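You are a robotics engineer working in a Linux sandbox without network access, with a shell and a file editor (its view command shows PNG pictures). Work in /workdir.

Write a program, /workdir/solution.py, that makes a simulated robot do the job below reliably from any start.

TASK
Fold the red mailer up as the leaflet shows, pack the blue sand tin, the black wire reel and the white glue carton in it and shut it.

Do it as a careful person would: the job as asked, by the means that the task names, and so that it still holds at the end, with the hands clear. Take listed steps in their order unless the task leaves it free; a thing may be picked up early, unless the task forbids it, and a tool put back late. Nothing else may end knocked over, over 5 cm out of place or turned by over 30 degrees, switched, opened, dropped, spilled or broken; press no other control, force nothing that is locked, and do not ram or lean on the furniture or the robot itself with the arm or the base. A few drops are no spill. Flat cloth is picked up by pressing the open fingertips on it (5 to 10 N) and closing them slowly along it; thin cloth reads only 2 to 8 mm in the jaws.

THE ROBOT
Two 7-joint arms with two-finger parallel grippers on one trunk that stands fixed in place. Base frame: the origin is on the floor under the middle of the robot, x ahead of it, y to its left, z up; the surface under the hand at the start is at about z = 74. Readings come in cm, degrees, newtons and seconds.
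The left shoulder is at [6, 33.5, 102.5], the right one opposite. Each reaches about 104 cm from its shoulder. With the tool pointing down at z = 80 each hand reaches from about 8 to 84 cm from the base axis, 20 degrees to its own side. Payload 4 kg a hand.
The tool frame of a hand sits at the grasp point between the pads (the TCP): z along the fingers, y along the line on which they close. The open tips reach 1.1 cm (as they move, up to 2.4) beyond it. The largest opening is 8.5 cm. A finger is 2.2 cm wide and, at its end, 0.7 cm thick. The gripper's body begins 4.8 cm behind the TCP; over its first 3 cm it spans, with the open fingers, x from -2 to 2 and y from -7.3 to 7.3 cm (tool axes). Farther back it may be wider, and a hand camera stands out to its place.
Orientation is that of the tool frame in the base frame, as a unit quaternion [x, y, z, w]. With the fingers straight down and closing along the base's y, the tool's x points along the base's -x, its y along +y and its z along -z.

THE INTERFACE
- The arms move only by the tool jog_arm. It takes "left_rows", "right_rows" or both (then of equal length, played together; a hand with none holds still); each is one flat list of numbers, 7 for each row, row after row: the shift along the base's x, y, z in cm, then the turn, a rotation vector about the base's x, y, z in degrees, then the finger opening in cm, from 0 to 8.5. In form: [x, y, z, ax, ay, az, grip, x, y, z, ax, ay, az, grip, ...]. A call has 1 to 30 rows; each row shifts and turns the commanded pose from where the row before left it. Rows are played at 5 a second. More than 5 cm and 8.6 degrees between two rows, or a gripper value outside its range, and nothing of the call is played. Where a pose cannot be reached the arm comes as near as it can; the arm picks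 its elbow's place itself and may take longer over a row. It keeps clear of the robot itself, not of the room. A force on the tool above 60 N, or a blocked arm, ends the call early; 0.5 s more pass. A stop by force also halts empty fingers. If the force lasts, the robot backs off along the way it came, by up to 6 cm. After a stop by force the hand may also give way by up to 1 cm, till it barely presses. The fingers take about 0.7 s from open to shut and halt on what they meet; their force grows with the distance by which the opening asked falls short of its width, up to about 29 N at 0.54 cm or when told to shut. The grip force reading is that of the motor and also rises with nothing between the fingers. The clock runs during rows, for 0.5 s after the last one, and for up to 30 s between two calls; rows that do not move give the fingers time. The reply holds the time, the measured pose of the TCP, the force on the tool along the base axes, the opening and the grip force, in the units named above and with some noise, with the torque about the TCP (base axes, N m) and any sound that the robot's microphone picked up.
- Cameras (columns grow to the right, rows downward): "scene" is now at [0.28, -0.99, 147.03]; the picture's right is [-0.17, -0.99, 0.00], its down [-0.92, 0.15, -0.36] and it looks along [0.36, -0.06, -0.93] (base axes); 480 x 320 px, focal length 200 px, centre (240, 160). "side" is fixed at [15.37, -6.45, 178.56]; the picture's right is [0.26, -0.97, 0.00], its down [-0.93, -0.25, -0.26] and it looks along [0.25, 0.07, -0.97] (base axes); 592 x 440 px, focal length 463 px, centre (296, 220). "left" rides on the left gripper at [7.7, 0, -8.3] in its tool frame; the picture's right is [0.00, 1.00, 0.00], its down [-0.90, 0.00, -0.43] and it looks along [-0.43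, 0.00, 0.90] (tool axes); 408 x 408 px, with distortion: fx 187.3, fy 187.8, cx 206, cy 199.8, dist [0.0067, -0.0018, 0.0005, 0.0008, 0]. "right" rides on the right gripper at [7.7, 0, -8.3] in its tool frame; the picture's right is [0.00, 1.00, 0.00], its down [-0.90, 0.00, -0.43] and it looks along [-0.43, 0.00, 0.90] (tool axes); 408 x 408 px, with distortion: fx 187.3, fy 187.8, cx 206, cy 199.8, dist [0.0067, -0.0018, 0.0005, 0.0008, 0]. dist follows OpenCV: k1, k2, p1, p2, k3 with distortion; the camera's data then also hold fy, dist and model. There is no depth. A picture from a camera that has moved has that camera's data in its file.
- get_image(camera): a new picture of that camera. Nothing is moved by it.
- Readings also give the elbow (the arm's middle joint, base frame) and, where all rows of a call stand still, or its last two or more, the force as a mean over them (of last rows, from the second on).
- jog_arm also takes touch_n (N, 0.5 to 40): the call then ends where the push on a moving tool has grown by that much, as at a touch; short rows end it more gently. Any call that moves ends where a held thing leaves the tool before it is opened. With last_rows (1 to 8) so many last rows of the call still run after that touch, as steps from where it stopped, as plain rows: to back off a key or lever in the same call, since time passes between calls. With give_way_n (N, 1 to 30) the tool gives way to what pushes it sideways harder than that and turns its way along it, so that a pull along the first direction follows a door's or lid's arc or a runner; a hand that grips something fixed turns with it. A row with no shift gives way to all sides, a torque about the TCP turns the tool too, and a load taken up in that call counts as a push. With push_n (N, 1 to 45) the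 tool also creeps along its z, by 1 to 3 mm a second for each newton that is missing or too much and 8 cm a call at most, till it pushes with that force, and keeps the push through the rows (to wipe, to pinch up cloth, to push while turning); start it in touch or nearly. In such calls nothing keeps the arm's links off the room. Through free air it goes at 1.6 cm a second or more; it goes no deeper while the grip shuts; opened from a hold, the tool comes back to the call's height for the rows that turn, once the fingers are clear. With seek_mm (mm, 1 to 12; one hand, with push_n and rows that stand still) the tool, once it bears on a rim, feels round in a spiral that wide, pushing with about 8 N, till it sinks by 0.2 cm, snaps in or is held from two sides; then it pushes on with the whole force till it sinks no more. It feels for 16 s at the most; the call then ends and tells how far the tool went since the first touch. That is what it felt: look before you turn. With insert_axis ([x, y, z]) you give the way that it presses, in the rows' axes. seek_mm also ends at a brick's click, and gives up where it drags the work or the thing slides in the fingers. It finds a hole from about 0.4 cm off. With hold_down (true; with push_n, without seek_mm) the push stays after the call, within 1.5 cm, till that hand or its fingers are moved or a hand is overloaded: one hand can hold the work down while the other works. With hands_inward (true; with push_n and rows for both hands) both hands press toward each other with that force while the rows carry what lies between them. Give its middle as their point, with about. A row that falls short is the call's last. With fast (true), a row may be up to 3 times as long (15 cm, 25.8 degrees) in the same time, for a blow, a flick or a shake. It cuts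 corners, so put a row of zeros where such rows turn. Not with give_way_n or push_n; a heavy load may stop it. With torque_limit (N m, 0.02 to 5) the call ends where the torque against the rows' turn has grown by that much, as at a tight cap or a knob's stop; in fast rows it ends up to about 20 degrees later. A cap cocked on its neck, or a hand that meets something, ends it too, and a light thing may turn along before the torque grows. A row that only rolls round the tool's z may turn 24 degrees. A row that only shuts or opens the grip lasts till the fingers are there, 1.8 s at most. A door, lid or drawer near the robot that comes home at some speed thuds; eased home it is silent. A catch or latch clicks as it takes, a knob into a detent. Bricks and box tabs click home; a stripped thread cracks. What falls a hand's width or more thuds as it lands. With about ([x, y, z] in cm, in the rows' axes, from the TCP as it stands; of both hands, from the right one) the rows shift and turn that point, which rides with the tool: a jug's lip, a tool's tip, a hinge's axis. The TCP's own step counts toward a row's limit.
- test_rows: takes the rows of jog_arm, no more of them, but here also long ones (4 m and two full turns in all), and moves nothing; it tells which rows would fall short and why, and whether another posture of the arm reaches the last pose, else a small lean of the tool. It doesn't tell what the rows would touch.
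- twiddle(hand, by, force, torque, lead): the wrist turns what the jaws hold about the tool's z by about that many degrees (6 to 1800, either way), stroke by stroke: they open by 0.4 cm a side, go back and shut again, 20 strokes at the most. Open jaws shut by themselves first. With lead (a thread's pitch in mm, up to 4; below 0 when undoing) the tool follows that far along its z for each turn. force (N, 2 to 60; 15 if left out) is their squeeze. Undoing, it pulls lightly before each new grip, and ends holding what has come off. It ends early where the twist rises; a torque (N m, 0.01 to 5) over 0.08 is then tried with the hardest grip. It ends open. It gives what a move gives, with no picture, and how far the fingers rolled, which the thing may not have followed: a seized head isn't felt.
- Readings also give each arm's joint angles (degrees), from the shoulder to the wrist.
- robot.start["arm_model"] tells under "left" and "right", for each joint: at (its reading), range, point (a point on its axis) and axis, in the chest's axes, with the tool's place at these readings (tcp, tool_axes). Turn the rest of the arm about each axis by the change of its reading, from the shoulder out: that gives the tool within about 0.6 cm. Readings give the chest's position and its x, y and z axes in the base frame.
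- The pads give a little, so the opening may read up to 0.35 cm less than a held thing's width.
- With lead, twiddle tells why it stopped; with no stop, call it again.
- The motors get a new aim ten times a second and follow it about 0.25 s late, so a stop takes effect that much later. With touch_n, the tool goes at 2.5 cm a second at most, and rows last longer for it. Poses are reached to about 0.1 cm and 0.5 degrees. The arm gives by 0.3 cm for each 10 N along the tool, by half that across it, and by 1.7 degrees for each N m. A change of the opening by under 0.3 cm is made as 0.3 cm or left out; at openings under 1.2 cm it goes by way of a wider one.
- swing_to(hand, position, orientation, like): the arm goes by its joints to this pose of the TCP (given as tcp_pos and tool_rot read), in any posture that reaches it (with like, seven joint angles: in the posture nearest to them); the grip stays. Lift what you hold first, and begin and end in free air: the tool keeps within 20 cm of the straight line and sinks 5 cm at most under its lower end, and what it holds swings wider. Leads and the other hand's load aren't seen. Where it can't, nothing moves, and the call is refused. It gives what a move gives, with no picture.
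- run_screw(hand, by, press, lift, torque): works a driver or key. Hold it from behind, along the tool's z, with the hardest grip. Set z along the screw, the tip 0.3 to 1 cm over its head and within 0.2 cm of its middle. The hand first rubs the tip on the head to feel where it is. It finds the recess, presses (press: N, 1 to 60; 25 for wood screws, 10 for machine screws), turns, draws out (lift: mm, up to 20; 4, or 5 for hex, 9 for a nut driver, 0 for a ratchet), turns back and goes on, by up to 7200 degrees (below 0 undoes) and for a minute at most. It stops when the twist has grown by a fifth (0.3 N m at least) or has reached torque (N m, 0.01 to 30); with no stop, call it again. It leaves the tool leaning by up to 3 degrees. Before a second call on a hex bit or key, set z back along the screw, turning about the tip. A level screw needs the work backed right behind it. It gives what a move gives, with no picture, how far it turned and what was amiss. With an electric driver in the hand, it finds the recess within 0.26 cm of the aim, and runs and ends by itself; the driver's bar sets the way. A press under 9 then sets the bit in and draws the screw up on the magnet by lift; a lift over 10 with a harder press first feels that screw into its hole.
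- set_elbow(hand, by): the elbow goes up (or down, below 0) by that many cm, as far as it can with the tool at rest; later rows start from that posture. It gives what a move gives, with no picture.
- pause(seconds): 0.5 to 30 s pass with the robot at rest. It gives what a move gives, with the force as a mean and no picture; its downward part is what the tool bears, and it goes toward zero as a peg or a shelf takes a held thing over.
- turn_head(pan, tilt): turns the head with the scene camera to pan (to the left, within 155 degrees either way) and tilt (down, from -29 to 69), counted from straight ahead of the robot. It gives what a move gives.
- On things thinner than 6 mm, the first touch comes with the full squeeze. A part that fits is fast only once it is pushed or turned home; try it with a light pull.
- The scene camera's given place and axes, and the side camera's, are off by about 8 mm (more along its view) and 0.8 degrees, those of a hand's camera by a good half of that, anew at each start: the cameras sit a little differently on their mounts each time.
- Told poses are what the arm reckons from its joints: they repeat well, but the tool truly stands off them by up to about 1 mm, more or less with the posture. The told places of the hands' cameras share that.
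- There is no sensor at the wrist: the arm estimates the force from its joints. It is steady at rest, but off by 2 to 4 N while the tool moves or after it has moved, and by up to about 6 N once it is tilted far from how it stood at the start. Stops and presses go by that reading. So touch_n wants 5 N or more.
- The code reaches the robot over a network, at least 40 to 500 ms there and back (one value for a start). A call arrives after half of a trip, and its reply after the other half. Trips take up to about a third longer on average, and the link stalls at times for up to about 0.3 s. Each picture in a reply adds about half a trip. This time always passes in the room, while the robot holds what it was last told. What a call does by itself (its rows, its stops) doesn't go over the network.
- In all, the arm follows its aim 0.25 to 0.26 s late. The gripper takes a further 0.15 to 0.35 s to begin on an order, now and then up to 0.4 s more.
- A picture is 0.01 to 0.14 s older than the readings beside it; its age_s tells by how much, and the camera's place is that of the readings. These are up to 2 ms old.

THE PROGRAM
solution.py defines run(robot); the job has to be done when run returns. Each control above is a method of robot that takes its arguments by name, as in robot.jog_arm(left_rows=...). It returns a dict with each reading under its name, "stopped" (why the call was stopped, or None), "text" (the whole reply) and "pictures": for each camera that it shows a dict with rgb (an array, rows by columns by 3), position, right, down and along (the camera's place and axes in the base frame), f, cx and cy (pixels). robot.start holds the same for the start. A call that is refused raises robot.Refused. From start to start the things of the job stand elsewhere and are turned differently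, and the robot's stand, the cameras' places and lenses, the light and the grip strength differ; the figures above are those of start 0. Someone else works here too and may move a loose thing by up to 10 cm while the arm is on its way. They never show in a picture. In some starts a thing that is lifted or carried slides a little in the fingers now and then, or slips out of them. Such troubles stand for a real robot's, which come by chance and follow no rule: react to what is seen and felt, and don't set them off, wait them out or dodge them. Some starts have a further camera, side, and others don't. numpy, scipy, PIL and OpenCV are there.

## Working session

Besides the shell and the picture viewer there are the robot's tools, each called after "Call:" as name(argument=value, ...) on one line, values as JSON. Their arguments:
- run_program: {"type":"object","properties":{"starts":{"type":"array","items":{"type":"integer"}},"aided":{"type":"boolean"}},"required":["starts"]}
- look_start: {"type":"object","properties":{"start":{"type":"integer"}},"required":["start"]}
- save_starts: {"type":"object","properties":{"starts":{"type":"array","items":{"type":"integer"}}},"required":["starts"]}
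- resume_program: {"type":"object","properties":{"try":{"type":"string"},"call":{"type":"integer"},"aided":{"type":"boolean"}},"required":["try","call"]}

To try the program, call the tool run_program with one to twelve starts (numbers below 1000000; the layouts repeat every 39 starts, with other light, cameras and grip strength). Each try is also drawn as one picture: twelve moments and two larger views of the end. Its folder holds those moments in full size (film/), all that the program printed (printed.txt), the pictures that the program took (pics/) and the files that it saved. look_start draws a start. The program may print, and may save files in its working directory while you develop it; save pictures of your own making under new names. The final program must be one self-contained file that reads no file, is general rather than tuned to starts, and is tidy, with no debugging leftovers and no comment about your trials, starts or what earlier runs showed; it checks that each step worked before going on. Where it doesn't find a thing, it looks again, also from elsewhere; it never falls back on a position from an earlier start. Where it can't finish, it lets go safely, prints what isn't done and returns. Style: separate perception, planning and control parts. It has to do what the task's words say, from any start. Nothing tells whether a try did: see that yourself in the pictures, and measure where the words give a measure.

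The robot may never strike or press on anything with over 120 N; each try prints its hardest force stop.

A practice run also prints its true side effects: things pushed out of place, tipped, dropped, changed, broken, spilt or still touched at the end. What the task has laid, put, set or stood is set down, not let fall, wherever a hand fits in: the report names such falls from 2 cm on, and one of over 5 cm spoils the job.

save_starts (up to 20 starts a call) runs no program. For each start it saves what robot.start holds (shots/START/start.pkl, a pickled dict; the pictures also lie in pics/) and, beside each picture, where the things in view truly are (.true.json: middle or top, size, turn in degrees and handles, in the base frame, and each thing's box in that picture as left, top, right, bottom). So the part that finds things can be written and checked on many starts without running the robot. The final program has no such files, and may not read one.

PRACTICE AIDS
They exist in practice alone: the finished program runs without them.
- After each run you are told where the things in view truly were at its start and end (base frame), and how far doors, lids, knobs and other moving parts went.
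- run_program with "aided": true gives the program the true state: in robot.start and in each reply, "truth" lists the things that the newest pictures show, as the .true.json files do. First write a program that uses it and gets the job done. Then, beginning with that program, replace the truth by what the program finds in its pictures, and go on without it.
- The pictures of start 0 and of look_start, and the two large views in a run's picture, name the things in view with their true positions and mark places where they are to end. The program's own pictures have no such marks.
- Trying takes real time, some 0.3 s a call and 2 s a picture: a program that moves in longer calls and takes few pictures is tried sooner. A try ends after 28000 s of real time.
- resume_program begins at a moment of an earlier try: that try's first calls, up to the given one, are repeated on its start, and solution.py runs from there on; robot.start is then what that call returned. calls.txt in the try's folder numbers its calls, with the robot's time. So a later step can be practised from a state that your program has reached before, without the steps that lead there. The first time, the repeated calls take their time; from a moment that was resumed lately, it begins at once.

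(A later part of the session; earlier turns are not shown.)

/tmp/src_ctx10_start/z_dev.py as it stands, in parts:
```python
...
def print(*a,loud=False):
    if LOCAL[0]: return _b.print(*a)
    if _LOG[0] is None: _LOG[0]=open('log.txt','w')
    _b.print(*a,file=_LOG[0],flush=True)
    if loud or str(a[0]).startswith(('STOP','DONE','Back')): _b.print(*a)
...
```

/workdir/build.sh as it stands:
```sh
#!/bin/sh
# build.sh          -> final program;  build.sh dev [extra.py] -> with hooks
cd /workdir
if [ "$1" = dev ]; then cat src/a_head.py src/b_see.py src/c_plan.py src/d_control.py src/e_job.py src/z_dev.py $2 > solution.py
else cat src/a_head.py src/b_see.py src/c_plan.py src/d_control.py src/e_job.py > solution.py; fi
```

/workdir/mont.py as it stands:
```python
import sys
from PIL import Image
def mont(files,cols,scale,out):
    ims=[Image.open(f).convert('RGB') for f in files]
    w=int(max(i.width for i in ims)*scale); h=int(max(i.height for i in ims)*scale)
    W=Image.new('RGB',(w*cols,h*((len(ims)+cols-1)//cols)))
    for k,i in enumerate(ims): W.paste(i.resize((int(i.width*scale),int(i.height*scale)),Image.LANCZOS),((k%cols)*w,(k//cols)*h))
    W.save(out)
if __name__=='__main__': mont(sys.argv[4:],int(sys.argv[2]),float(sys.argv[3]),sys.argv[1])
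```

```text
truly, at the end (base frame, cm): red mailer middle [59.1, 20.0, 74.1], turned 180.0 degrees; blue sand tin middle [55.0, 17.8, 75.8], turned 33.0 degrees; red mailer inside top [59.1, 19.6, 74.3], turned 180.0 degrees; black wire reel middle [61.8, 17.7, 75.6], turned 172.0 degrees; white glue carton middle [59.2, 22.6, 75.6], turned 180.0 degrees; red mailer back wall middle [59.1, 14.5, 77.1], turned to 91.2 degrees (shut 90.0, open 0.0); red mailer front wall middle [59.2, 25.7, 77.0], turned to 89.2 degrees (shut 90.0, open 0.0); red mailer tuck flap middle [59.2, 25.4, 76.9], turned to 88.3 degrees (shut 90.0, open 0.0); red mailer lid middle [59.1, 20.0, 79.7], turned to 91.2 degrees (shut 90.0, open 0.0); red mailer left wall top middle [68.2, 20.0, 80.0], turned to 87.2 degrees (shut 90.0, open 0.0); red mailer right wall top middle [50.1, 20.1, 80.0], turned to 82.7 degrees (shut 90.0, open 0.0); red mailer left back ear middle [68.1, 16.9, 76.9], turned to 89.5 degrees (shut 90.0, open 0.0); red mailer right front ear middle [50.1, 23.3, 77.0], turned to 89.5 degrees (shut 90.0, open 0.0); red mailer left front ear middle [68.2, 23.2, 77.0], turned to 89.5 degrees (shut 90.0, open 0.0); red mailer right back ear middle [50.1, 17.0, 76.9], turned to 89.5 degrees (shut 90.0, open 0.0); red mailer left lid wing middle [67.4, 20.0, 77.6], turned to 88.9 degrees (shut 90.0, open 0.0)
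truly, parts that move: red mailer left front ear turns from 90 (shut) to 0 (open) degrees: -0 at the start, -78.9 to 145.2 on the way, 89.5 at the end; red mailer front wall turns from 90 (shut) to 0 (open) degrees: 0 at the start, 0 to 161.4 on the way, 89.2 at the end; red mailer left outer wall turns from 90 (shut) to 0 (open) degrees: -0 at the start, -0 to 90.5 on the way, 89.5 at the end; red mailer left wall top turns from 90 (shut) to 0 (open) degrees: 0 at the start, -8.3 to 99.2 on the way, 87.2 at the end; red mailer left inner wall turns from 90 (shut) to 0 (open) degrees: 0 at the start, -10.5 to 110.6 on the way, 92.1 at the end; red mailer left back ear turns from 90 (shut) to 0 (open) degrees: 0 at the start, -77.8 to 149.9 on the way, 89.5 at the end; red mailer back wall turns from 90 (shut) to 0 (open) degrees: -0 at the start, -0 to 162.2 on the way, 91.2 at the end; red mailer right front ear turns from 90 (shut) to 0 (open) degrees: -0 at the start, -78.9 to 143.9 on the way, 89.5 at the end
The mailer is folded, packed and shut.

start 123: the program ran to its end; ended at 751 s after 323 calls; force stops 0; side effects: none; picture: runs/034_start123/film.png
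truly, at the start (base frame, cm): red mailer middle [51.7, 13.5, 74.1], turned -99.0 degrees; blue sand tin middle [64.0, -17.5, 76.5], turned 170.0 degrees; red mailer inside top [52.1, 13.5, 74.3], turned -99.0 degrees; black wire reel middle [62.7, -24.9, 76.3], turned 170.0 degrees; white glue carton middle [61.5, -31.9, 76.3], turned 170.0 degrees; red mailer back wall middle [60.2, 12.2, 74.1], turned to -0.0 degrees (shut 90.0, open 0.0); red mailer front wall middle [43.3, 14.9, 74.1], turned to 0.0 degrees (shut 90.0, open 0.0); red mailer left outer wall middle [53.7, 25.6, 74.1], turned to -0.0 degrees (shut 90.0, open 0.0); red mailer right outer wall middle [49.8, 1.4, 74.1], turned to -0.0 degrees (shut 90.0, open 0.0); red mailer left back ear middle [61.8, 23.5, 74.1], turned to 0.0 degrees (shut 90.0, open 0.0); red mailer right back ear middle [58.2, 0.9, 74.1], turned to 0.0 degrees (shut 90.0, open 0.0); red mailer left front ear middle [45.2, 26.2, 74.1], turned to -0.0 degrees (shut 90.0, open 0.0); red mailer right front ear middle [41.6, 3.5, 74.1], turned to -0.0 degrees (shut 90.0, open 0.0); red mailer left wall top middle [54.2, 28.8, 74.1], turned to 0.0 degrees (shut 90.0, open 0.0); red mailer right wall top middle [49.3, -1.8, 74.1], turned to 0.0 degrees (shut 90.0, open 0.0); red mailer lid middle [68.5, 10.9, 74.1], turned to -0.0 degrees (shut 90.0, open 0.0)
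truly, at the end (base frame, cm): red mailer middle [49.3, 12.1, 74.1], turned 179.0 degrees; blue sand tin middle [45.2, 9.7, 75.8], turned -118.0 degrees; black wire reel middle [51.8, 9.7, 75.6], turned -131.0 degrees; white glue carton middle [49.3, 14.5, 75.6], turned 179.0 degrees; red mailer back wall middle [49.2, 6.5, 77.1], turned to 91.1 degrees (shut 90.0, open 0.0); red mailer front wall middle [49.4, 17.8, 77.0], turned to 89.3 degrees (shut 90.0, open 0.0); red mailer tuck flap middle [49.4, 17.5, 76.9], turned to 88.3 degrees (shut 90.0, open 0.0); red mailer lid middle [49.3, 12.1, 79.7], turned to 91.3 degrees (shut 90.0, open 0.0); red mailer left wall top middle [58.3, 12.0, 80.0], turned to 88.4 degrees (shut 90.0, open 0.0); red mailer right wall top middle [40.3, 12.2, 79.9], turned to 92.5 degrees (shut 90.0, open 0.0); red mailer left back ear middle [58.3, 8.9, 76.9], turned to 89.5 degrees (shut 90.0, open 0.0); red mailer left front ear middle [58.3, 15.2, 76.9], turned to 89.5 degrees (shut 90.0, open 0.0); red mailer left lid wing middle [57.4, 12.0, 77.6], turned to 91.4 degrees (shut 90.0, open 0.0); red mailer left inner wall middle [57.9, 12.0, 77.1], turned to 90.9 degrees (shut 90.0, open 0.0); red mailer right inner wall middle [40.7, 12.2, 77.1], turned to 86.8 degrees (shut 90.0, open 0.0); red mailer left outer wall middle [58.6, 12.0, 77.1], turned to 89.5 degrees (shut 90.0, open 0.0)
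truly, parts that move: red mailer back wall turns from 90 (shut) to 0 (open) degrees: -0 at the start, -0 to 161.3 on the way, 91.1 at the end; red mailer front wall turns from 90 (shut) to 0 (open) degrees: 0 at the start, 0 to 161.6 on the way, 89.3 at the end; red mailer left outer wall turns from 90 (shut) to 0 (open) degrees: -0 at the start, -0 to 90.5 on the way, 89.5 at the end; red mailer right outer wall turns from 90 (shut) to 0 (open) degrees: -0 at the start, -0.2 to 90.5 on the way, 89.5 at the end; red mailer left back ear turns from 90 (shut) to 0 (open) degrees: 0 at the start, -75.1 to 150.6 on the way, 89.5 at the end; red mailer right back ear turns from 90 (shut) to 0 (open) degrees: 0 at the start, -75.1 to 147.9 on the way, 89.5 at the end; red mailer left front ear turns from 90 (shut) to 0 (open) degrees: -0 at the start, -78.9 to 144.2 on the way, 89.5 at the end; red mailer right front ear turns from 90 (shut) to 0 (open) degrees: -0 at the start, -78.9 to 145 on the way, 89.5 at the end
The mailer is folded, packed and shut.

start 124: the program ran to its end; ended at 778 s after 352 calls; force stops 0; side effects: none; picture: runs/034_start124/film.png
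truly, at the start (base frame, cm): red mailer middle [50.5, 16.6, 74.1], turned -105.0 degrees; blue sand tin middle [51.6, -20.6, 76.5], turned -85.0 degrees; red mailer inside top [50.9, 16.5, 74.3], turned -105.0 degrees; black wire reel middle [59.1, -19.9, 76.3], turned -85.0 degrees; white glue carton middle [66.2, -19.3, 76.3], turned -85.0 degrees; red mailer front wall middle [42.2, 18.7, 74.1], turned to 0.0 degrees (shut 90.0, open 0.0); refill goods board middle [58.7, -20.0, 74.5], turned -85.0 degrees; red mailer left front ear middle [45.2, 29.8, 74.1], turned to -0.0 degrees (shut 90.0, open 0.0); red mailer right front ear middle [39.4, 7.6, 74.1], turned to -0.0 degrees (shut 90.0, open 0.0); red mailer left outer wall middle [53.6, 28.4, 74.1], turned to -0.0 degrees (shut 90.0, open 0.0); red mailer right outer wall middle [47.4, 4.7, 74.1], turned to -0.0 degrees (shut 90.0, open 0.0); red mailer back wall middle [58.8, 14.4, 74.1], turned to -0.0 degrees (shut 90.0, open 0.0); red mailer left wall top middle [54.4, 31.6, 74.1], turned to 0.0 degrees (shut 90.0, open 0.0); red mailer right wall top middle [46.6, 1.6, 74.1], turned to 0.0 degrees (shut 90.0, open 0.0); red mailer left inner wall middle [55.2, 34.6, 74.1], turned to 0.0 degrees (shut 90.0, open 0.0); red mailer left back ear middle [61.5, 25.6, 74.1], turned to 0.0 degrees (shut 90.0, open 0.0)
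truly, at the end (base frame, cm): red mailer middle [49.7, 12.5, 74.1], turned -179.0 degrees; blue sand tin middle [45.5, 9.9, 75.8], turned -13.0 degrees; red mailer inside top [49.7, 12.1, 74.3], turned -179.0 degrees; black wire reel middle [52.3, 10.1, 75.6], turned -14.0 degrees; white glue carton middle [49.7, 15.0, 75.6], turned 2.0 degrees; red mailer front wall middle [49.6, 18.2, 77.0], turned to 89.1 degrees (shut 90.0, open 0.0); red mailer tuck flap middle [49.6, 17.9, 76.9], turned to 88.4 degrees (shut 90.0, open 0.0); red mailer back wall middle [49.7, 6.9, 77.1], turned to 91.3 degrees (shut 90.0, open 0.0); red mailer lid middle [49.7, 12.5, 79.7], turned to 91.1 degrees (shut 90.0, open 0.0); red mailer left wall top middle [58.7, 12.6, 80.0], turned to 87.5 degrees (shut 90.0, open 0.0); red mailer right wall top middle [40.6, 12.4, 79.9], turned to 92.9 degrees (shut 90.0, open 0.0); red mailer left front ear middle [58.6, 15.8, 77.0], turned to 89.5 degrees (shut 90.0, open 0.0); red mailer right front ear middle [40.6, 15.6, 77.0], turned to 89.5 degrees (shut 90.0, open 0.0); red mailer left back ear middle [58.7, 9.5, 76.9], turned to 89.5 degrees (shut 90.0, open 0.0); red mailer right back ear middle [40.7, 9.3, 76.9], turned to 89.5 degrees (shut 90.0, open 0.0); red mailer left lid wing middle [57.9, 12.6, 77.6], turned to 89.4 degrees (shut 90.0, open 0.0)
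truly, parts that move: red mailer front wall turns from 90 (shut) to 0 (open) degrees: 0 at the start, 0 to 161.4 on the way, 89.1 at the end; red mailer left front ear turns from 90 (shut) to 0 (open) degrees: -0 at the start, -78.9 to 145.1 on the way, 89.5 at the end; red mailer right front ear turns from 90 (shut) to 0 (open) degrees: -0 at the start, -78.9 to 143.7 on the way, 89.5 at the end; red mailer left outer wall turns from 90 (shut) to 0 (open) degrees: -0 at the start, -0.3 to 90.5 on the way, 89.5 at the end; red mailer right outer wall turns from 90 (shut) to 0 (open) degrees: -0 at the start, -0.2 to 90.5 on the way, 89.5 at the end; red mailer back wall turns from 90 (shut) to 0 (open) degrees: -0 at the start, -0.4 to 161.5 on the way, 91.3 at the end; red mailer left wall top turns from 90 (shut) to 0 (open) degrees: 0 at the start, 0 to 99 on the way, 87.5 at the end; red mailer right wall top turns from 90 (shut) to 0 (open) degrees: 0 at the start, 0 to 99.5 on the way, 92.9 at the end
The mailer is folded, packed and shut.

start 125: the program ran to its end; ended at 836 s after 352 calls; force stops 0; side effects: none; picture: runs/034_start125/film.png
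truly, at the start (base frame, cm): red mailer middle [30.5, 4.7, 74.1], turned -90.0 degrees; blue sand tin middle [37.7, -29.1, 76.5], turned -14.0 degrees; red mailer inside top [30.9, 4.7, 74.3], turned -90.0 degrees; black wire reel middle [39.5, -21.7, 76.3], turned -14.0 degrees; white glue carton middle [41.2, -14.8, 76.3], turned -14.0 degrees; red mailer lid middle [47.4, 4.7, 74.1], turned to -0.0 degrees (shut 90.0, open 0.0); red mailer left lid wing middle [47.6, 15.0, 74.1], turned to 0.0 degrees (shut 90.0, open 0.0); red mailer back wall middle [39.1, 4.7, 74.1], turned to -0.0 degrees (shut 90.0, open 0.0); red mailer left back ear middle [38.9, 16.2, 74.1], turned to 0.0 degrees (shut 90.0, open 0.0); red mailer tuck flap middle [55.5, 4.7, 74.1], turned to -0.0 degrees (shut 90.0, open 0.0); red mailer right lid wing middle [47.5, -5.6, 74.1], turned to 0.0 degrees (shut 90.0, open 0.0); red mailer left outer wall middle [30.5, 17.0, 74.1], turned to -0.0 degrees (shut 90.0, open 0.0); red mailer right back ear middle [38.9, -6.8, 74.1], turned to 0.0 degrees (shut 90.0, open 0.0); red mailer left wall top middle [30.5, 20.2, 74.1], turned to 0.0 degrees (shut 90.0, open 0.0); red mailer left inner wall middle [30.5, 23.4, 74.1], turned to 0.0 degrees (shut 90.0, open 0.0); mailer leaflet middle [75.6, 11.3, 87.3], turned -90.0 degrees
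truly, at the end (base frame, cm): red mailer middle [49.0, 14.4, 74.1], turned -180.0 degrees; blue sand tin middle [45.2, 11.8, 75.8], turned 45.0 degrees; red mailer inside top [49.0, 14.0, 74.3], turned -180.0 degrees; black wire reel middle [51.8, 11.9, 75.6], turned 37.0 degrees; white glue carton middle [49.0, 16.7, 75.6], turned 0.0 degrees; red mailer back wall middle [49.0, 8.8, 77.1], turned to 91.1 degrees (shut 90.0, open 0.0); red mailer front wall middle [49.0, 20.1, 77.0], turned to 89.3 degrees (shut 90.0, open 0.0); red mailer tuck flap middle [49.0, 19.8, 76.9], turned to 88.3 degrees (shut 90.0, open 0.0); red mailer lid middle [49.0, 14.3, 79.7], turned to 91.3 degrees (shut 90.0, open 0.0); red mailer left wall top middle [58.0, 14.4, 80.0], turned to 88.2 degrees (shut 90.0, open 0.0); red mailer right wall top middle [40.0, 14.4, 80.0], turned to 89.9 degrees (shut 90.0, open 0.0); red mailer left front ear middle [58.0, 17.6, 76.9], turned to 89.5 degrees (shut 90.0, open 0.0); red mailer left back ear middle [58.0, 11.3, 76.9], turned to 89.5 degrees (shut 90.0, open 0.0); red mailer right front ear middle [40.0, 17.6, 76.9], turned to 89.5 degrees (shut 90.0, open 0.0); red mailer right back ear middle [40.0, 11.3, 76.9], turned to 89.5 degrees (shut 90.0, open 0.0); red mailer left lid wing middle [57.2, 14.4, 77.6], turned to 90.9 degrees (shut 90.0, open 0.0)
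truly, parts that move: red mailer lid turns from 90 (shut) to 0 (open) degrees: -0 at the start, -16.1 to 91.3 on the way, 91.3 at the end; red mailer left lid wing turns from 90 (shut) to 0 (open) degrees: 0 at the start, 0 to 156.2 on the way, 90.9 at the end; red mailer back wall turns from 90 (shut) to 0 (open) degrees: -0 at the start, -0 to 162.9 on the way, 91.1 at the end; red mailer left back ear turns from 90 (shut) to 0 (open) degrees: 0 at the start, -78.8 to 151.6 on the way, 89.5 at the end; red mailer tuck flap turns from 90 (shut) to 0 (open) degrees: -0 at the start, -0 to 115.4 on the way, 88.3 at the end; red mailer right lid wing turns from 90 (shut) to 0 (open) degrees: 0 at the start, -4.5 to 155.9 on the way, 90.1 at the end; red mailer left outer wall turns from 90 (shut) to 0 (open) degrees: -0 at the start, -0 to 90.5 on the way, 89.5 at the end; red mailer right back ear turns from 90 (shut) to 0 (open) degrees: 0 at the start, -78.8 to 148 on the way, 89.5 at the end
The mailer is folded, packed and shut.

start 126: the program ran to its end; ended at 756 s after 335 calls; force stops 0; side effects: none; picture: runs/034_start126/film.png
truly, at the start (base frame, cm): red mailer middle [35.8, 6.2, 74.1], turned -101.0 degrees; blue sand tin middle [44.9, -22.1, 76.5], turned 95.0 degrees; red mailer inside top [36.2, 6.1, 74.3], turned -101.0 degrees; black wire reel middle [37.4, -22.8, 76.3], turned 95.0 degrees; white glue carton middle [30.3, -23.4, 76.3], turned 95.0 degrees; red mailer back wall middle [44.2, 4.5, 74.1], turned to -0.0 degrees (shut 90.0, open 0.0); red mailer lid middle [52.4, 2.9, 74.1], turned to -0.0 degrees (shut 90.0, open 0.0); red mailer left back ear middle [46.3, 15.8, 74.1], turned to 0.0 degrees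 (shut 90.0, open 0.0); red mailer left lid wing middle [54.5, 13.0, 74.1], turned to 0.0 degrees (shut 90.0, open 0.0); red mailer left outer wall middle [38.2, 18.2, 74.1], turned to -0.0 degrees (shut 90.0, open 0.0); red mailer right back ear middle [41.8, -6.7, 74.1], turned to 0.0 degrees (shut 90.0, open 0.0); red mailer right lid wing middle [50.5, -7.2, 74.1], turned to 0.0 degrees (shut 90.0, open 0.0); red mailer tuck flap middle [60.3, 1.3, 74.1], turned to -0.0 degrees (shut 90.0, open 0.0); red mailer left wall top middle [38.8, 21.4, 74.1], turned to 0.0 degrees (shut 90.0, open 0.0); refill goods board middle [37.8, -22.7, 74.5], turned 95.0 degrees; red mailer right outer wall middle [33.4, -5.8, 74.1], turned to -0.0 degrees (shut 90.0, open 0.0)
truly, at the end (base frame, cm): red mailer middle [48.9, 12.3, 74.1], turned 179.0 degrees; blue sand tin middle [44.8, 10.0, 75.8], turned 165.0 degrees; red mailer inside top [48.9, 11.9, 74.3], turned 179.0 degrees; black wire reel middle [51.5, 10.2, 75.6], turned 164.0 degrees; white glue carton middle [48.8, 14.9, 75.6], turned 180.0 degrees; red mailer front wall middle [49.0, 17.9, 77.0], turned to 89.3 degrees (shut 90.0, open 0.0); red mailer back wall middle [48.8, 6.7, 77.1], turned to 91.2 degrees (shut 90.0, open 0.0); red mailer tuck flap middle [49.0, 17.6, 76.9], turned to 88.3 degrees (shut 90.0, open 0.0); red mailer lid middle [48.9, 12.2, 79.7], turned to 91.3 degrees (shut 90.0, open 0.0); red mailer right wall top middle [39.8, 12.4, 80.0], turned to 90.4 degrees (shut 90.0, open 0.0); red mailer left wall top middle [57.9, 12.1, 79.9], turned to 91.7 degrees (shut 90.0, open 0.0); red mailer right front ear middle [39.9, 15.6, 76.9], turned to 89.5 degrees (shut 90.0, open 0.0); red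 mailer left front ear middle [57.9, 15.3, 76.9], turned to 89.5 degrees (shut 90.0, open 0.0); red mailer left back ear middle [57.8, 9.0, 76.9], turned to 89.5 degrees (shut 90.0, open 0.0); red mailer right back ear middle [39.8, 9.3, 76.9], turned to 89.5 degrees (shut 90.0, open 0.0); red mailer right lid wing middle [40.6, 12.3, 77.6], turned to 89.0 degrees (shut 90.0, open 0.0)
truly, parts that move: red mailer back wall turns from 90 (shut) to 0 (open) degrees: -0 at the start, -0.1 to 159.6 on the way, 91.2 at the end; red mailer lid turns from 90 (shut) to 0 (open) degrees: -0 at the start, -10.4 to 91.3 on the way, 91.3 at the end; red mailer left back ear turns from 90 (shut) to 0 (open) degrees: 0 at the start, -69.7 to 152.2 on the way, 89.5 at the end; red mailer left lid wing turns from 90 (shut) to 0 (open) degrees: 0 at the start, 0 to 153.7 on the way, 88.9 at the end; red mailer left outer wall turns from 90 (shut) to 0 (open) degrees: -0 at the start, -0 to 90.5 on the way, 89.5 at the end; red mailer right back ear turns from 90 (shut) to 0 (open) degrees: 0 at the start, -69.7 to 148.9 on the way, 89.5 at the end; red mailer right lid wing turns from 90 (shut) to 0 (open) degrees: 0 at the start, -2 to 153.7 on the way, 89 at the end; red mailer tuck flap turns from 90 (shut) to 0 (open) degrees: -0 at the start, -0.2 to 114.9 on the way, 88.3 at the end
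The mailer is folded, packed and shut.
```

View /workdir/runs/034_start121/film.png

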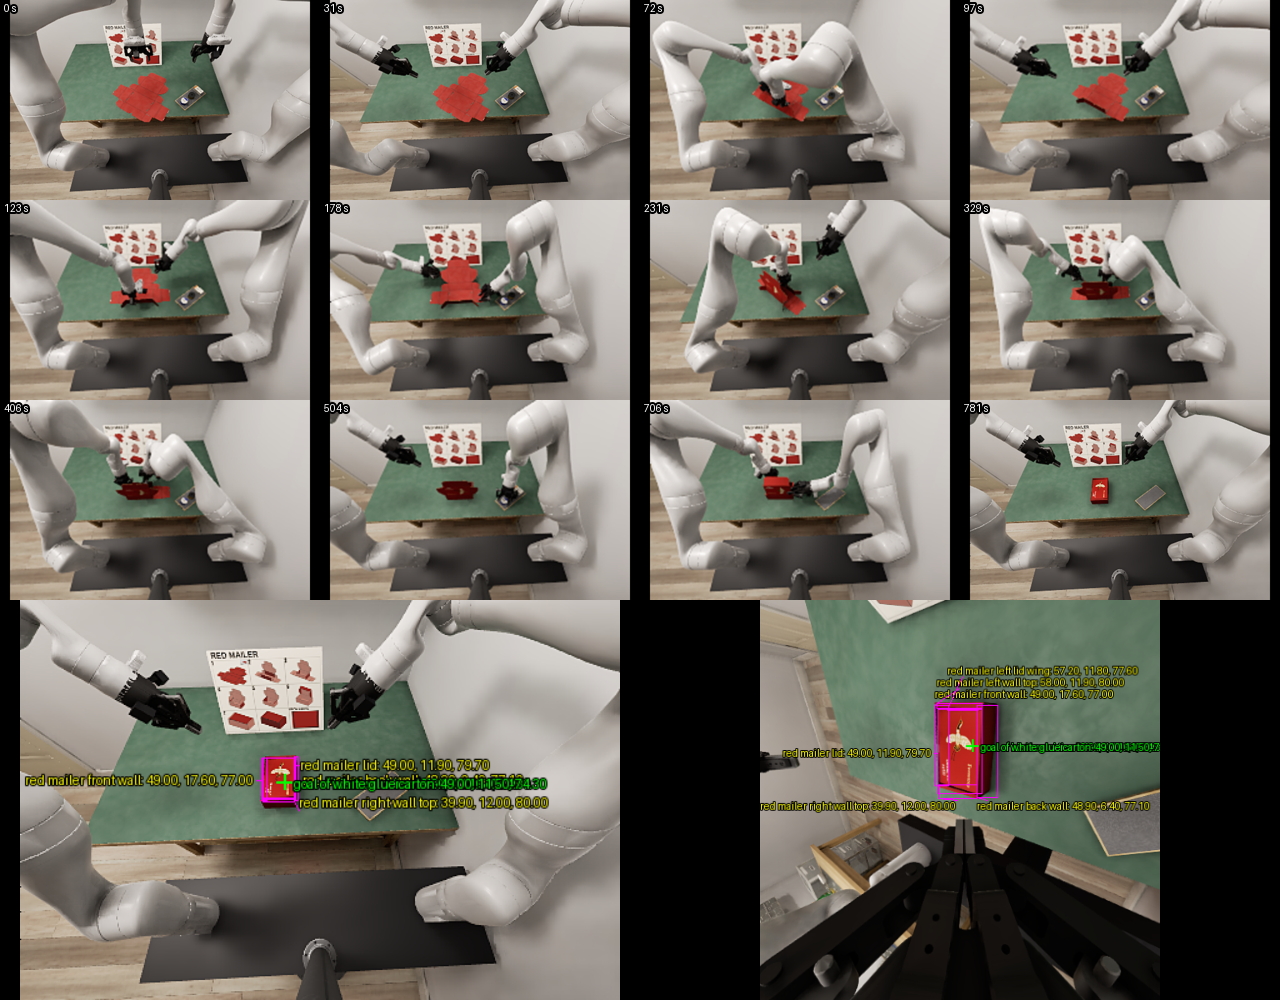

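```bash
cd /workdir; cp solution.py final_v1.py; ls runs/034_start121 runs/034_start121/film; ls runs/034_start121/pics | wc -l; ls runs/034_start121/pics | tail -24 | tr '\n' ' '
```

```text
runs/034_start121:
calls.txt
film
film.png
pics
printed.txt
solution.py

runs/034_start121/film:
00_0s.png
01_31s.png
02_72s.png
03_97s.png
04_123s.png
05_178s.png
06_231s.png
07_329s.png
08_406s.png
09_504s.png
10_706s.png
11_781s.png
136
320_left.json 320_left.png 321_right.json 321_right.png 325_left.json 325_left.png 336_left.json 336_left.png 337_right.json 337_right.png 341_right.json 341_right.png 352_left.json 352_left.png 353_right.json 353_right.png 361_left.json 361_left.png 362_right.json 362_right.png 373_left.json 373_left.png 374_right.json 374_right.png 
```

```bash
cd /workdir; python mont.py v/m.png 3 1 runs/034_start121/pics/320_left.png runs/034_start121/pics/321_right.png runs/034_start121/pics/361_left.png runs/034_start121/pics/362_right.png runs/034_start121/pics/373_left.png runs/034_start121/pics/374_right.png
```

```text
(no output)
```

View /workdir/v/m.png

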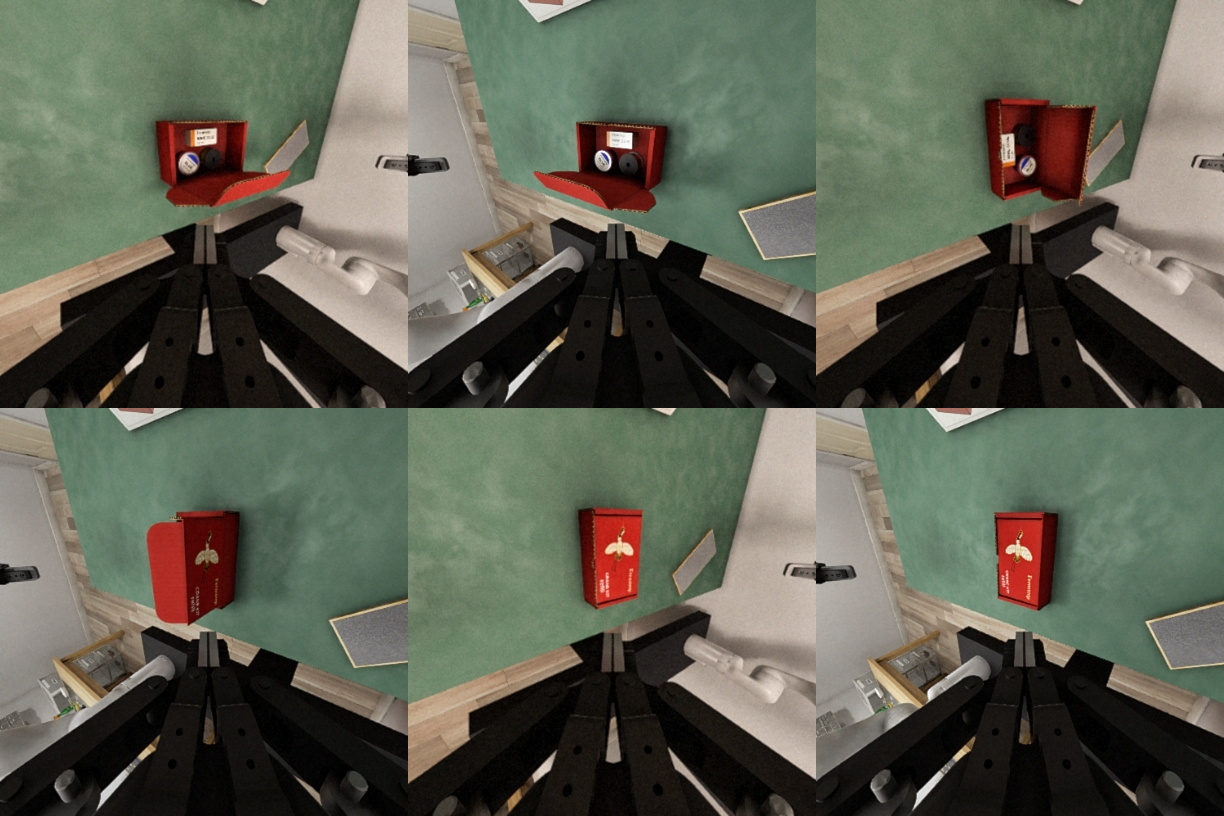

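```bash
cd /workdir; for s in 117 118 119; do echo "== $s"; cat runs/034_start$s/printed.txt; python - <<E
import re
L=[l.split() for l in open('runs/034_start$s/calls.txt') if re.match(r'\d+ ',l)]
out=[];n=0
for l in L:
    if l[3]=='jog_arm': n+=1
    else:
        if n: out.append(f'{n}j'); n=0
        out.append({'get_image':'I','swing_to':'S','pause':'P','set_elbow':'E'}[l[3]]+(l[0] if len(out)==0 or out[-1].endswith('j') else ''))
print(' '.join(out))
E
done; ls runs/034_start119/pics/*.png | xargs -n1 basename | sed 's/.png//' | tr '\n' ' '
```

```text
== 117
Backing off: the fingers lost their hold
Backing off: a hand fell short
The mailer is folded, packed and shut.
S1 S 1j I4 I 1j I7 I 1j I10 I I S S 9j I24 I 11j P37 3j I41 I S 7j I51 I 10j I63 I S S 6j I73 I S 8j P84 4j I89 I 8j I99 I 3j I104 12j I117 I 3j I122 12j I135 I 3j I140 23j I164 I 3j I169 23j I193 I 1j I196 1j I198 1j I200 1j I202 9j I212 I 1j I215 1j I217 1j I219 1j I221 7j I229 I 1j I232 1j I234 1j I236 1j I238 9j I248 I 1j I251 1j I253 1j I255 1j I257 1j E259 1j E261 1j E263 1j E265 1j E267 1j E269 1j E271 1j E273 1j E275 1j E277 1j E279 1j E281 1j E283 3j I287 I S 1j I291 1j I293 1j I295 1j I297 1j E299 1j E301 9j I311 I 3j I316 S 10j I328 I 3j I333 9j I343 I 3j I348 S 9j I359 I 7j I368 I S 8j I379 I
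== 118
Backing off: the fingers lost their hold
The mailer is folded, packed and shut.
S1 S 1j I4 I 1j I7 I 1j I10 I I 11j I24 I 12j P38 3j I42 I 7j I51 I S 10j I64 I S S 7j I75 I 12j P89 4j I94 I 8j I104 I 3j I109 12j I122 I 3j I127 12j I140 I 3j I145 23j I169 I 3j I174 23j I198 I 7j I207 I 1j I210 1j I212 1j I214 1j I216 6j I223 I 1j I226 1j I228 1j I230 1j I232 9j I242 I 1j I245 1j I247 1j I249 1j I251 9j I261 I 1j I264 1j I266 1j I268 1j I270 9j I280 I 7j I289 I 3j I294 S 10j I306 I 3j I311 9j I321 I 3j I326 9j I336 I 7j I345 I S 9j I357 I
== 119
Backing off: the black wire reel is not in the hand
The mailer is folded, packed and shut.
S1 S 1j I4 I 1j I7 I 1j I10 I I 13j I26 I 14j P42 3j I46 I 7j I55 I S 10j I68 I S 7j I78 I 13j P93 4j I98 I 8j I108 I 3j I113 12j I126 I 3j I131 S 12j I145 I 3j I150 23j I174 I 3j I179 S 23j I204 I 7j I213 I 1j I216 1j I218 1j I220 1j I222 9j I232 I 1j I235 1j I237 1j I239 1j I241 6j E248 2j I251 I 1j I254 1j I256 1j I258 1j I260 9j I270 I 1j I273 1j I275 1j I277 1j I279 9j I289 I 7j I298 I 3j I303 S 10j I315 I 3j I320 9j I330 I 3j I335 S 9j I346 I 7j I355 I S 8j I366 I
000_left 000_right 000_scene 000_side 006_left 007_right 010_left 011_right 013_left 014_right 015_scene 032_left 033_right 058_left 059_right 069_left 070_right 086_left 087_right 098_left 099_right 122_left 123_right 133_left 134_right 139_right 155_left 156_right 160_left 177_left 178_right 182_left 209_left 210_right 214_right 242_left 243_right 251_left 252_right 255_right 257_right 259_right 261_right 272_left 273_right 275_right 277_right 279_right 281_right 292_left 293_right 295_right 297_right 299_right 301_right 312_left 313_right 315_right 317_right 319_right 321_right 332_left 333_right 341_left 342_right 346_left 359_left 360_right 365_left 375_left 376_right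 381_right 392_left 393_right 402_left 403_right 414_left 415_right 
```

```bash
cd /workdir; P=runs/034_start119/pics; python mont.py v/m.png 3 1 $P/281_right.png $P/292_left.png $P/293_right.png $P/297_right.png $P/301_right.png $P/313_right.png
```

```text
(no output)
```

View /workdir/v/m.png

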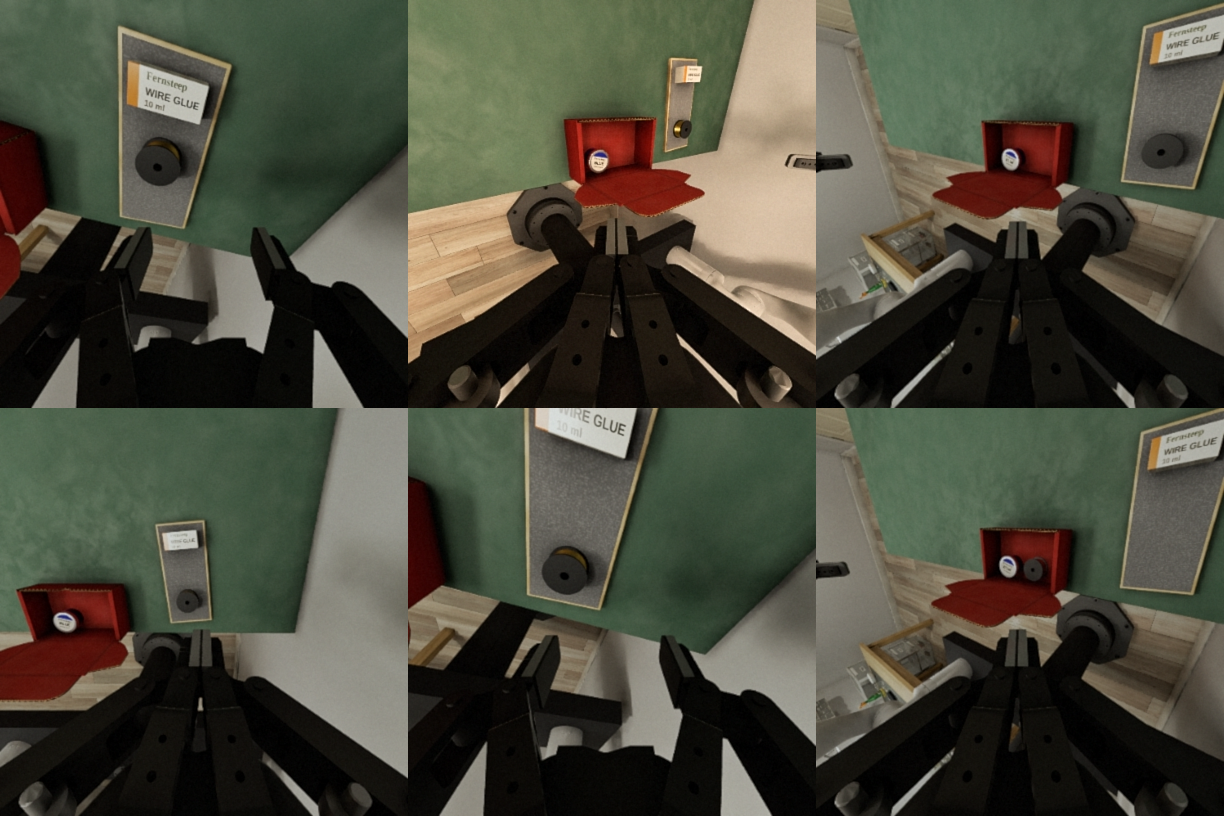

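```bash
cd /workdir; ./build.sh dev
```

```text
(no output)
```

Call:
run_program(starts=[117,127,128,129,130,131,132,135,136,137,138,140], aided=true)

```text
start 117: the program ran to its end; ended at 639 s after 286 calls; force stops 0; side effects: none; picture: runs/035_start117/film.png
truly, at the start (base frame, cm): red mailer middle [34.1, 18.1, 74.1], turned -68.0 degrees; blue sand tin middle [34.9, -17.8, 76.5], turned 176.0 degrees; red mailer inside top [34.4, 18.2, 74.3], turned -68.0 degrees; black wire reel middle [34.3, -25.4, 76.3], turned 176.0 degrees; white glue carton middle [33.8, -32.4, 76.3], turned 176.0 degrees; red mailer right lid wing middle [53.7, 14.7, 74.1], turned to 0.0 degrees (shut 90.0, open 0.0); red mailer right back ear middle [46.1, 10.5, 74.1], turned to 0.0 degrees (shut 90.0, open 0.0); red mailer lid middle [49.8, 24.3, 74.1], turned to -0.0 degrees (shut 90.0, open 0.0); red mailer back wall middle [42.0, 21.2, 74.1], turned to -0.0 degrees (shut 90.0, open 0.0); mailer leaflet middle [75.7, 19.8, 87.3], turned -92.0 degrees; red mailer tuck flap middle [57.3, 27.2, 74.1], turned to -0.0 degrees (shut 90.0, open 0.0); refill goods board middle [34.4, -25.0, 74.5], turned 176.0 degrees; red mailer right outer wall middle [38.5, 6.7, 74.1], turned to -0.0 degrees (shut 90.0, open 0.0); red mailer right wall top middle [39.7, 3.6, 74.1], turned to 0.0 degrees (shut 90.0, open 0.0); red mailer right inner wall middle [40.9, 0.7, 74.1], turned to 0.0 degrees (shut 90.0, open 0.0); red mailer left lid wing middle [46.1, 33.9, 74.1], turned to 0.0 degrees (shut 90.0, open 0.0)
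truly, at the end (base frame, cm): red mailer middle [49.7, 13.2, 74.1], turned 91.0 degrees; blue sand tin middle [34.9, -17.8, 76.5], turned 176.0 degrees; red mailer inside top [49.3, 13.2, 74.3], turned 91.0 degrees; black wire reel middle [34.3, -25.4, 76.3], turned 176.0 degrees; white glue carton middle [33.8, -32.4, 76.3], turned 176.0 degrees; red mailer right lid wing middle [43.2, 23.4, 85.5], turned to 1.1 degrees (shut 90.0, open 0.0); red mailer left lid wing middle [45.6, 5.0, 85.7], turned to 92.8 degrees (shut 90.0, open 0.0); red mailer tuck flap middle [42.6, 13.1, 93.4], turned to -0.7 degrees (shut 90.0, open 0.0); red mailer left inner wall middle [49.9, 1.1, 81.0], turned to 36.3 degrees (shut 90.0, open 0.0); red mailer right wall top middle [49.5, 22.2, 80.0], turned to 88.5 degrees (shut 90.0, open 0.0); red mailer left wall top middle [49.9, -0.5, 78.3], turned to 46.8 degrees (shut 90.0, open 0.0); red mailer lid middle [43.3, 13.1, 85.4], turned to -3.1 degrees (shut 90.0, open 0.0); red mailer right outer wall middle [49.5, 22.5, 77.1], turned to 89.5 degrees (shut 90.0, open 0.0); red mailer right inner wall middle [49.5, 21.8, 77.1], turned to 90.7 degrees (shut 90.0, open 0.0); red mailer right front ear middle [52.7, 22.3, 76.9], turned to 89.5 degrees (shut 90.0, open 0.0); red mailer right back ear middle [46.3, 22.2, 77.0], turned to 89.5 degrees (shut 90.0, open 0.0)
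truly, parts that move: red mailer right lid wing turns from 90 (shut) to 0 (open) degrees: 0 at the start, -5 to 5 on the way, 1.1 at the end; red mailer right back ear turns from 90 (shut) to 0 (open) degrees: 0 at the start, -68.1 to 146.9 on the way, 89.5 at the end; red mailer lid turns from 90 (shut) to 0 (open) degrees: -0 at the start, -9.6 to 6.9 on the way, -3.1 at the end; red mailer back wall turns from 90 (shut) to 0 (open) degrees: -0 at the start, -0.1 to 159.1 on the way, 88 at the end; red mailer tuck flap turns from 90 (shut) to 0 (open) degrees: -0 at the start, -1.2 to 0.5 on the way, -0.7 at the end; red mailer right outer wall turns from 90 (shut) to 0 (open) degrees: -0 at the start, -0.2 to 90.5 on the way, 89.5 at the end; red mailer right wall top turns from 90 (shut) to 0 (open) degrees: 0 at the start, 0 to 99.3 on the way, 88.5 at the end; red mailer right inner wall turns from 90 (shut) to 0 (open) degrees: 0 at the start, 0 to 111.4 on the way, 90.7 at the end
STOPPED it did not work in 4 tries

start 127: the program ran to its end; ended at 829 s after 352 calls; force stops 1, the hardest at 60 N; side effects: none; picture: runs/035_start127/film.png
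truly, at the start (base frame, cm): red mailer middle [39.2, 12.2, 74.1], turned -70.0 degrees; blue sand tin middle [44.9, -20.6, 76.5], turned 64.0 degrees; red mailer inside top [39.6, 12.3, 74.3], turned -70.0 degrees; black wire reel middle [38.1, -17.2, 76.3], turned 64.0 degrees; white glue carton middle [31.7, -14.1, 76.3], turned 64.0 degrees; red mailer lid middle [55.1, 18.1, 74.1], turned to -0.0 degrees (shut 90.0, open 0.0); red mailer back wall middle [47.3, 15.2, 74.1], turned to -0.0 degrees (shut 90.0, open 0.0); red mailer right lid wing middle [58.8, 8.4, 74.1], turned to 0.0 degrees (shut 90.0, open 0.0); refill goods board middle [38.4, -17.4, 74.5], turned 64.0 degrees; red mailer left lid wing middle [51.6, 27.8, 74.1], turned to 0.0 degrees (shut 90.0, open 0.0); red mailer tuck flap middle [62.7, 20.8, 74.1], turned to -0.0 degrees (shut 90.0, open 0.0); red mailer right back ear middle [51.1, 4.3, 74.1], turned to 0.0 degrees (shut 90.0, open 0.0); red mailer left back ear middle [43.2, 25.9, 74.1], turned to 0.0 degrees (shut 90.0, open 0.0); red mailer right inner wall middle [45.7, -5.3, 74.1], turned to 0.0 degrees (shut 90.0, open 0.0); red mailer right outer wall middle [43.5, 0.7, 74.1], turned to -0.0 degrees (shut 90.0, open 0.0); red mailer right wall top middle [44.6, -2.3, 74.1], turned to 0.0 degrees (shut 90.0, open 0.0)
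truly, at the end (base frame, cm): red mailer middle [49.2, 15.9, 74.1], turned -180.0 degrees; blue sand tin middle [45.0, 13.3, 75.8], turned 136.0 degrees; red mailer inside top [49.2, 15.5, 74.3], turned -180.0 degrees; black wire reel middle [51.7, 13.3, 75.6], turned 134.0 degrees; white glue carton middle [49.2, 18.5, 75.6], turned 180.0 degrees; red mailer back wall middle [49.2, 10.3, 77.1], turned to 91.2 degrees (shut 90.0, open 0.0); red mailer front wall middle [49.1, 21.6, 77.0], turned to 89.2 degrees (shut 90.0, open 0.0); red mailer tuck flap middle [49.1, 21.3, 76.9], turned to 88.4 degrees (shut 90.0, open 0.0); red mailer lid middle [49.2, 15.9, 79.7], turned to 91.2 degrees (shut 90.0, open 0.0); red mailer left wall top middle [58.2, 15.9, 80.0], turned to 86.6 degrees (shut 90.0, open 0.0); red mailer right wall top middle [40.1, 15.9, 80.0], turned to 88.9 degrees (shut 90.0, open 0.0); red mailer left front ear middle [58.2, 19.1, 77.0], turned to 89.5 degrees (shut 90.0, open 0.0); red mailer right back ear middle [40.2, 12.8, 76.9], turned to 89.5 degrees (shut 90.0, open 0.0); red mailer left back ear middle [58.2, 12.8, 76.9], turned to 89.5 degrees (shut 90.0, open 0.0); red mailer right front ear middle [40.1, 19.1, 77.0], turned to 89.5 degrees (shut 90.0, open 0.0); red mailer right lid wing middle [41.0, 15.8, 77.6], turned to 90.5 degrees (shut 90.0, open 0.0)
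truly, parts that move: red mailer lid turns from 90 (shut) to 0 (open) degrees: -0 at the start, -12.8 to 91.2 on the way, 91.2 at the end; red mailer back wall turns from 90 (shut) to 0 (open) degrees: -0 at the start, -0.1 to 161 on the way, 91.2 at the end; red mailer right lid wing turns from 90 (shut) to 0 (open) degrees: 0 at the start, -3.3 to 155.9 on the way, 90.5 at the end; red mailer left lid wing turns from 90 (shut) to 0 (open) degrees: 0 at the start, 0 to 155.1 on the way, 90.1 at the end; red mailer tuck flap turns from 90 (shut) to 0 (open) degrees: -0 at the start, -0 to 114 on the way, 88.4 at the end; red mailer right back ear turns from 90 (shut) to 0 (open) degrees: 0 at the start, -74.1 to 148.3 on the way, 89.5 at the end; red mailer left back ear turns from 90 (shut) to 0 (open) degrees: 0 at the start, -74.1 to 149.3 on the way, 89.5 at the end; red mailer right inner wall turns from 90 (shut) to 0 (open) degrees: 0 at the start, -0.2 to 108 on the way, 90.4 at the end
Backing off: stopped in row 15 (left hand): the force on the tool passed its limit at 60 N (the readings are from after the stop); the commanded pose is now the measured one
DONE t=828

start 128: the program ran to its end; ended at 722 s after 320 calls; force stops 0; side effects: none; picture: runs/035_start128/film.png
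truly, at the start (base frame, cm): red mailer middle [34.1, 13.3, 74.1], turned -72.0 degrees; blue sand tin middle [32.2, -17.6, 76.5], turned -88.0 degrees; red mailer inside top [34.5, 13.5, 74.3], turned -72.0 degrees; black wire reel middle [39.8, -17.4, 76.3], turned -88.0 degrees; white glue carton middle [46.9, -17.2, 76.3], turned -88.0 degrees; refill goods board middle [39.4, -17.4, 74.5], turned -88.0 degrees; red mailer right inner wall middle [40.0, -4.4, 74.1], turned to 0.0 degrees (shut 90.0, open 0.0); red mailer back wall middle [42.3, 16.0, 74.1], turned to -0.0 degrees (shut 90.0, open 0.0); red mailer left back ear middle [38.6, 26.9, 74.1], turned to 0.0 degrees (shut 90.0, open 0.0); red mailer lid middle [50.2, 18.6, 74.1], turned to -0.0 degrees (shut 90.0, open 0.0); red mailer right wall top middle [39.0, -1.4, 74.1], turned to 0.0 degrees (shut 90.0, open 0.0); red mailer left lid wing middle [47.1, 28.5, 74.1], turned to 0.0 degrees (shut 90.0, open 0.0); red mailer left outer wall middle [30.3, 25.0, 74.1], turned to -0.0 degrees (shut 90.0, open 0.0); red mailer left wall top middle [29.3, 28.0, 74.1], turned to 0.0 degrees (shut 90.0, open 0.0); red mailer right back ear middle [45.7, 5.0, 74.1], turned to 0.0 degrees (shut 90.0, open 0.0); red mailer right outer wall middle [38.0, 1.7, 74.1], turned to -0.0 degrees (shut 90.0, open 0.0)
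truly, at the end (base frame, cm): red mailer middle [49.0, 12.6, 74.1], turned -180.0 degrees; blue sand tin middle [44.9, 10.1, 75.8], turned -18.0 degrees; red mailer inside top [49.0, 12.2, 74.3], turned -180.0 degrees; black wire reel middle [51.6, 10.2, 75.6], turned -18.0 degrees; white glue carton middle [49.0, 15.2, 75.6], turned 1.0 degrees; red mailer back wall middle [49.0, 7.0, 77.1], turned to 91.1 degrees (shut 90.0, open 0.0); red mailer front wall middle [49.0, 18.3, 77.0], turned to 89.3 degrees (shut 90.0, open 0.0); red mailer tuck flap middle [49.0, 18.0, 76.9], turned to 88.2 degrees (shut 90.0, open 0.0); red mailer lid middle [49.0, 12.5, 79.7], turned to 91.3 degrees (shut 90.0, open 0.0); red mailer left wall top middle [58.0, 12.6, 80.0], turned to 89.9 degrees (shut 90.0, open 0.0); red mailer right wall top middle [40.0, 12.6, 79.9], turned to 91.2 degrees (shut 90.0, open 0.0); red mailer left front ear middle [58.0, 15.8, 76.9], turned to 89.5 degrees (shut 90.0, open 0.0); red mailer left back ear middle [58.0, 9.5, 76.9], turned to 89.5 degrees (shut 90.0, open 0.0); red mailer right front ear middle [40.0, 15.7, 76.9], turned to 89.5 degrees (shut 90.0, open 0.0); red mailer right back ear middle [40.0, 9.4, 76.9], turned to 89.5 degrees (shut 90.0, open 0.0); refill goods board middle [39.4, -17.4, 74.5], turned -88.0 degrees
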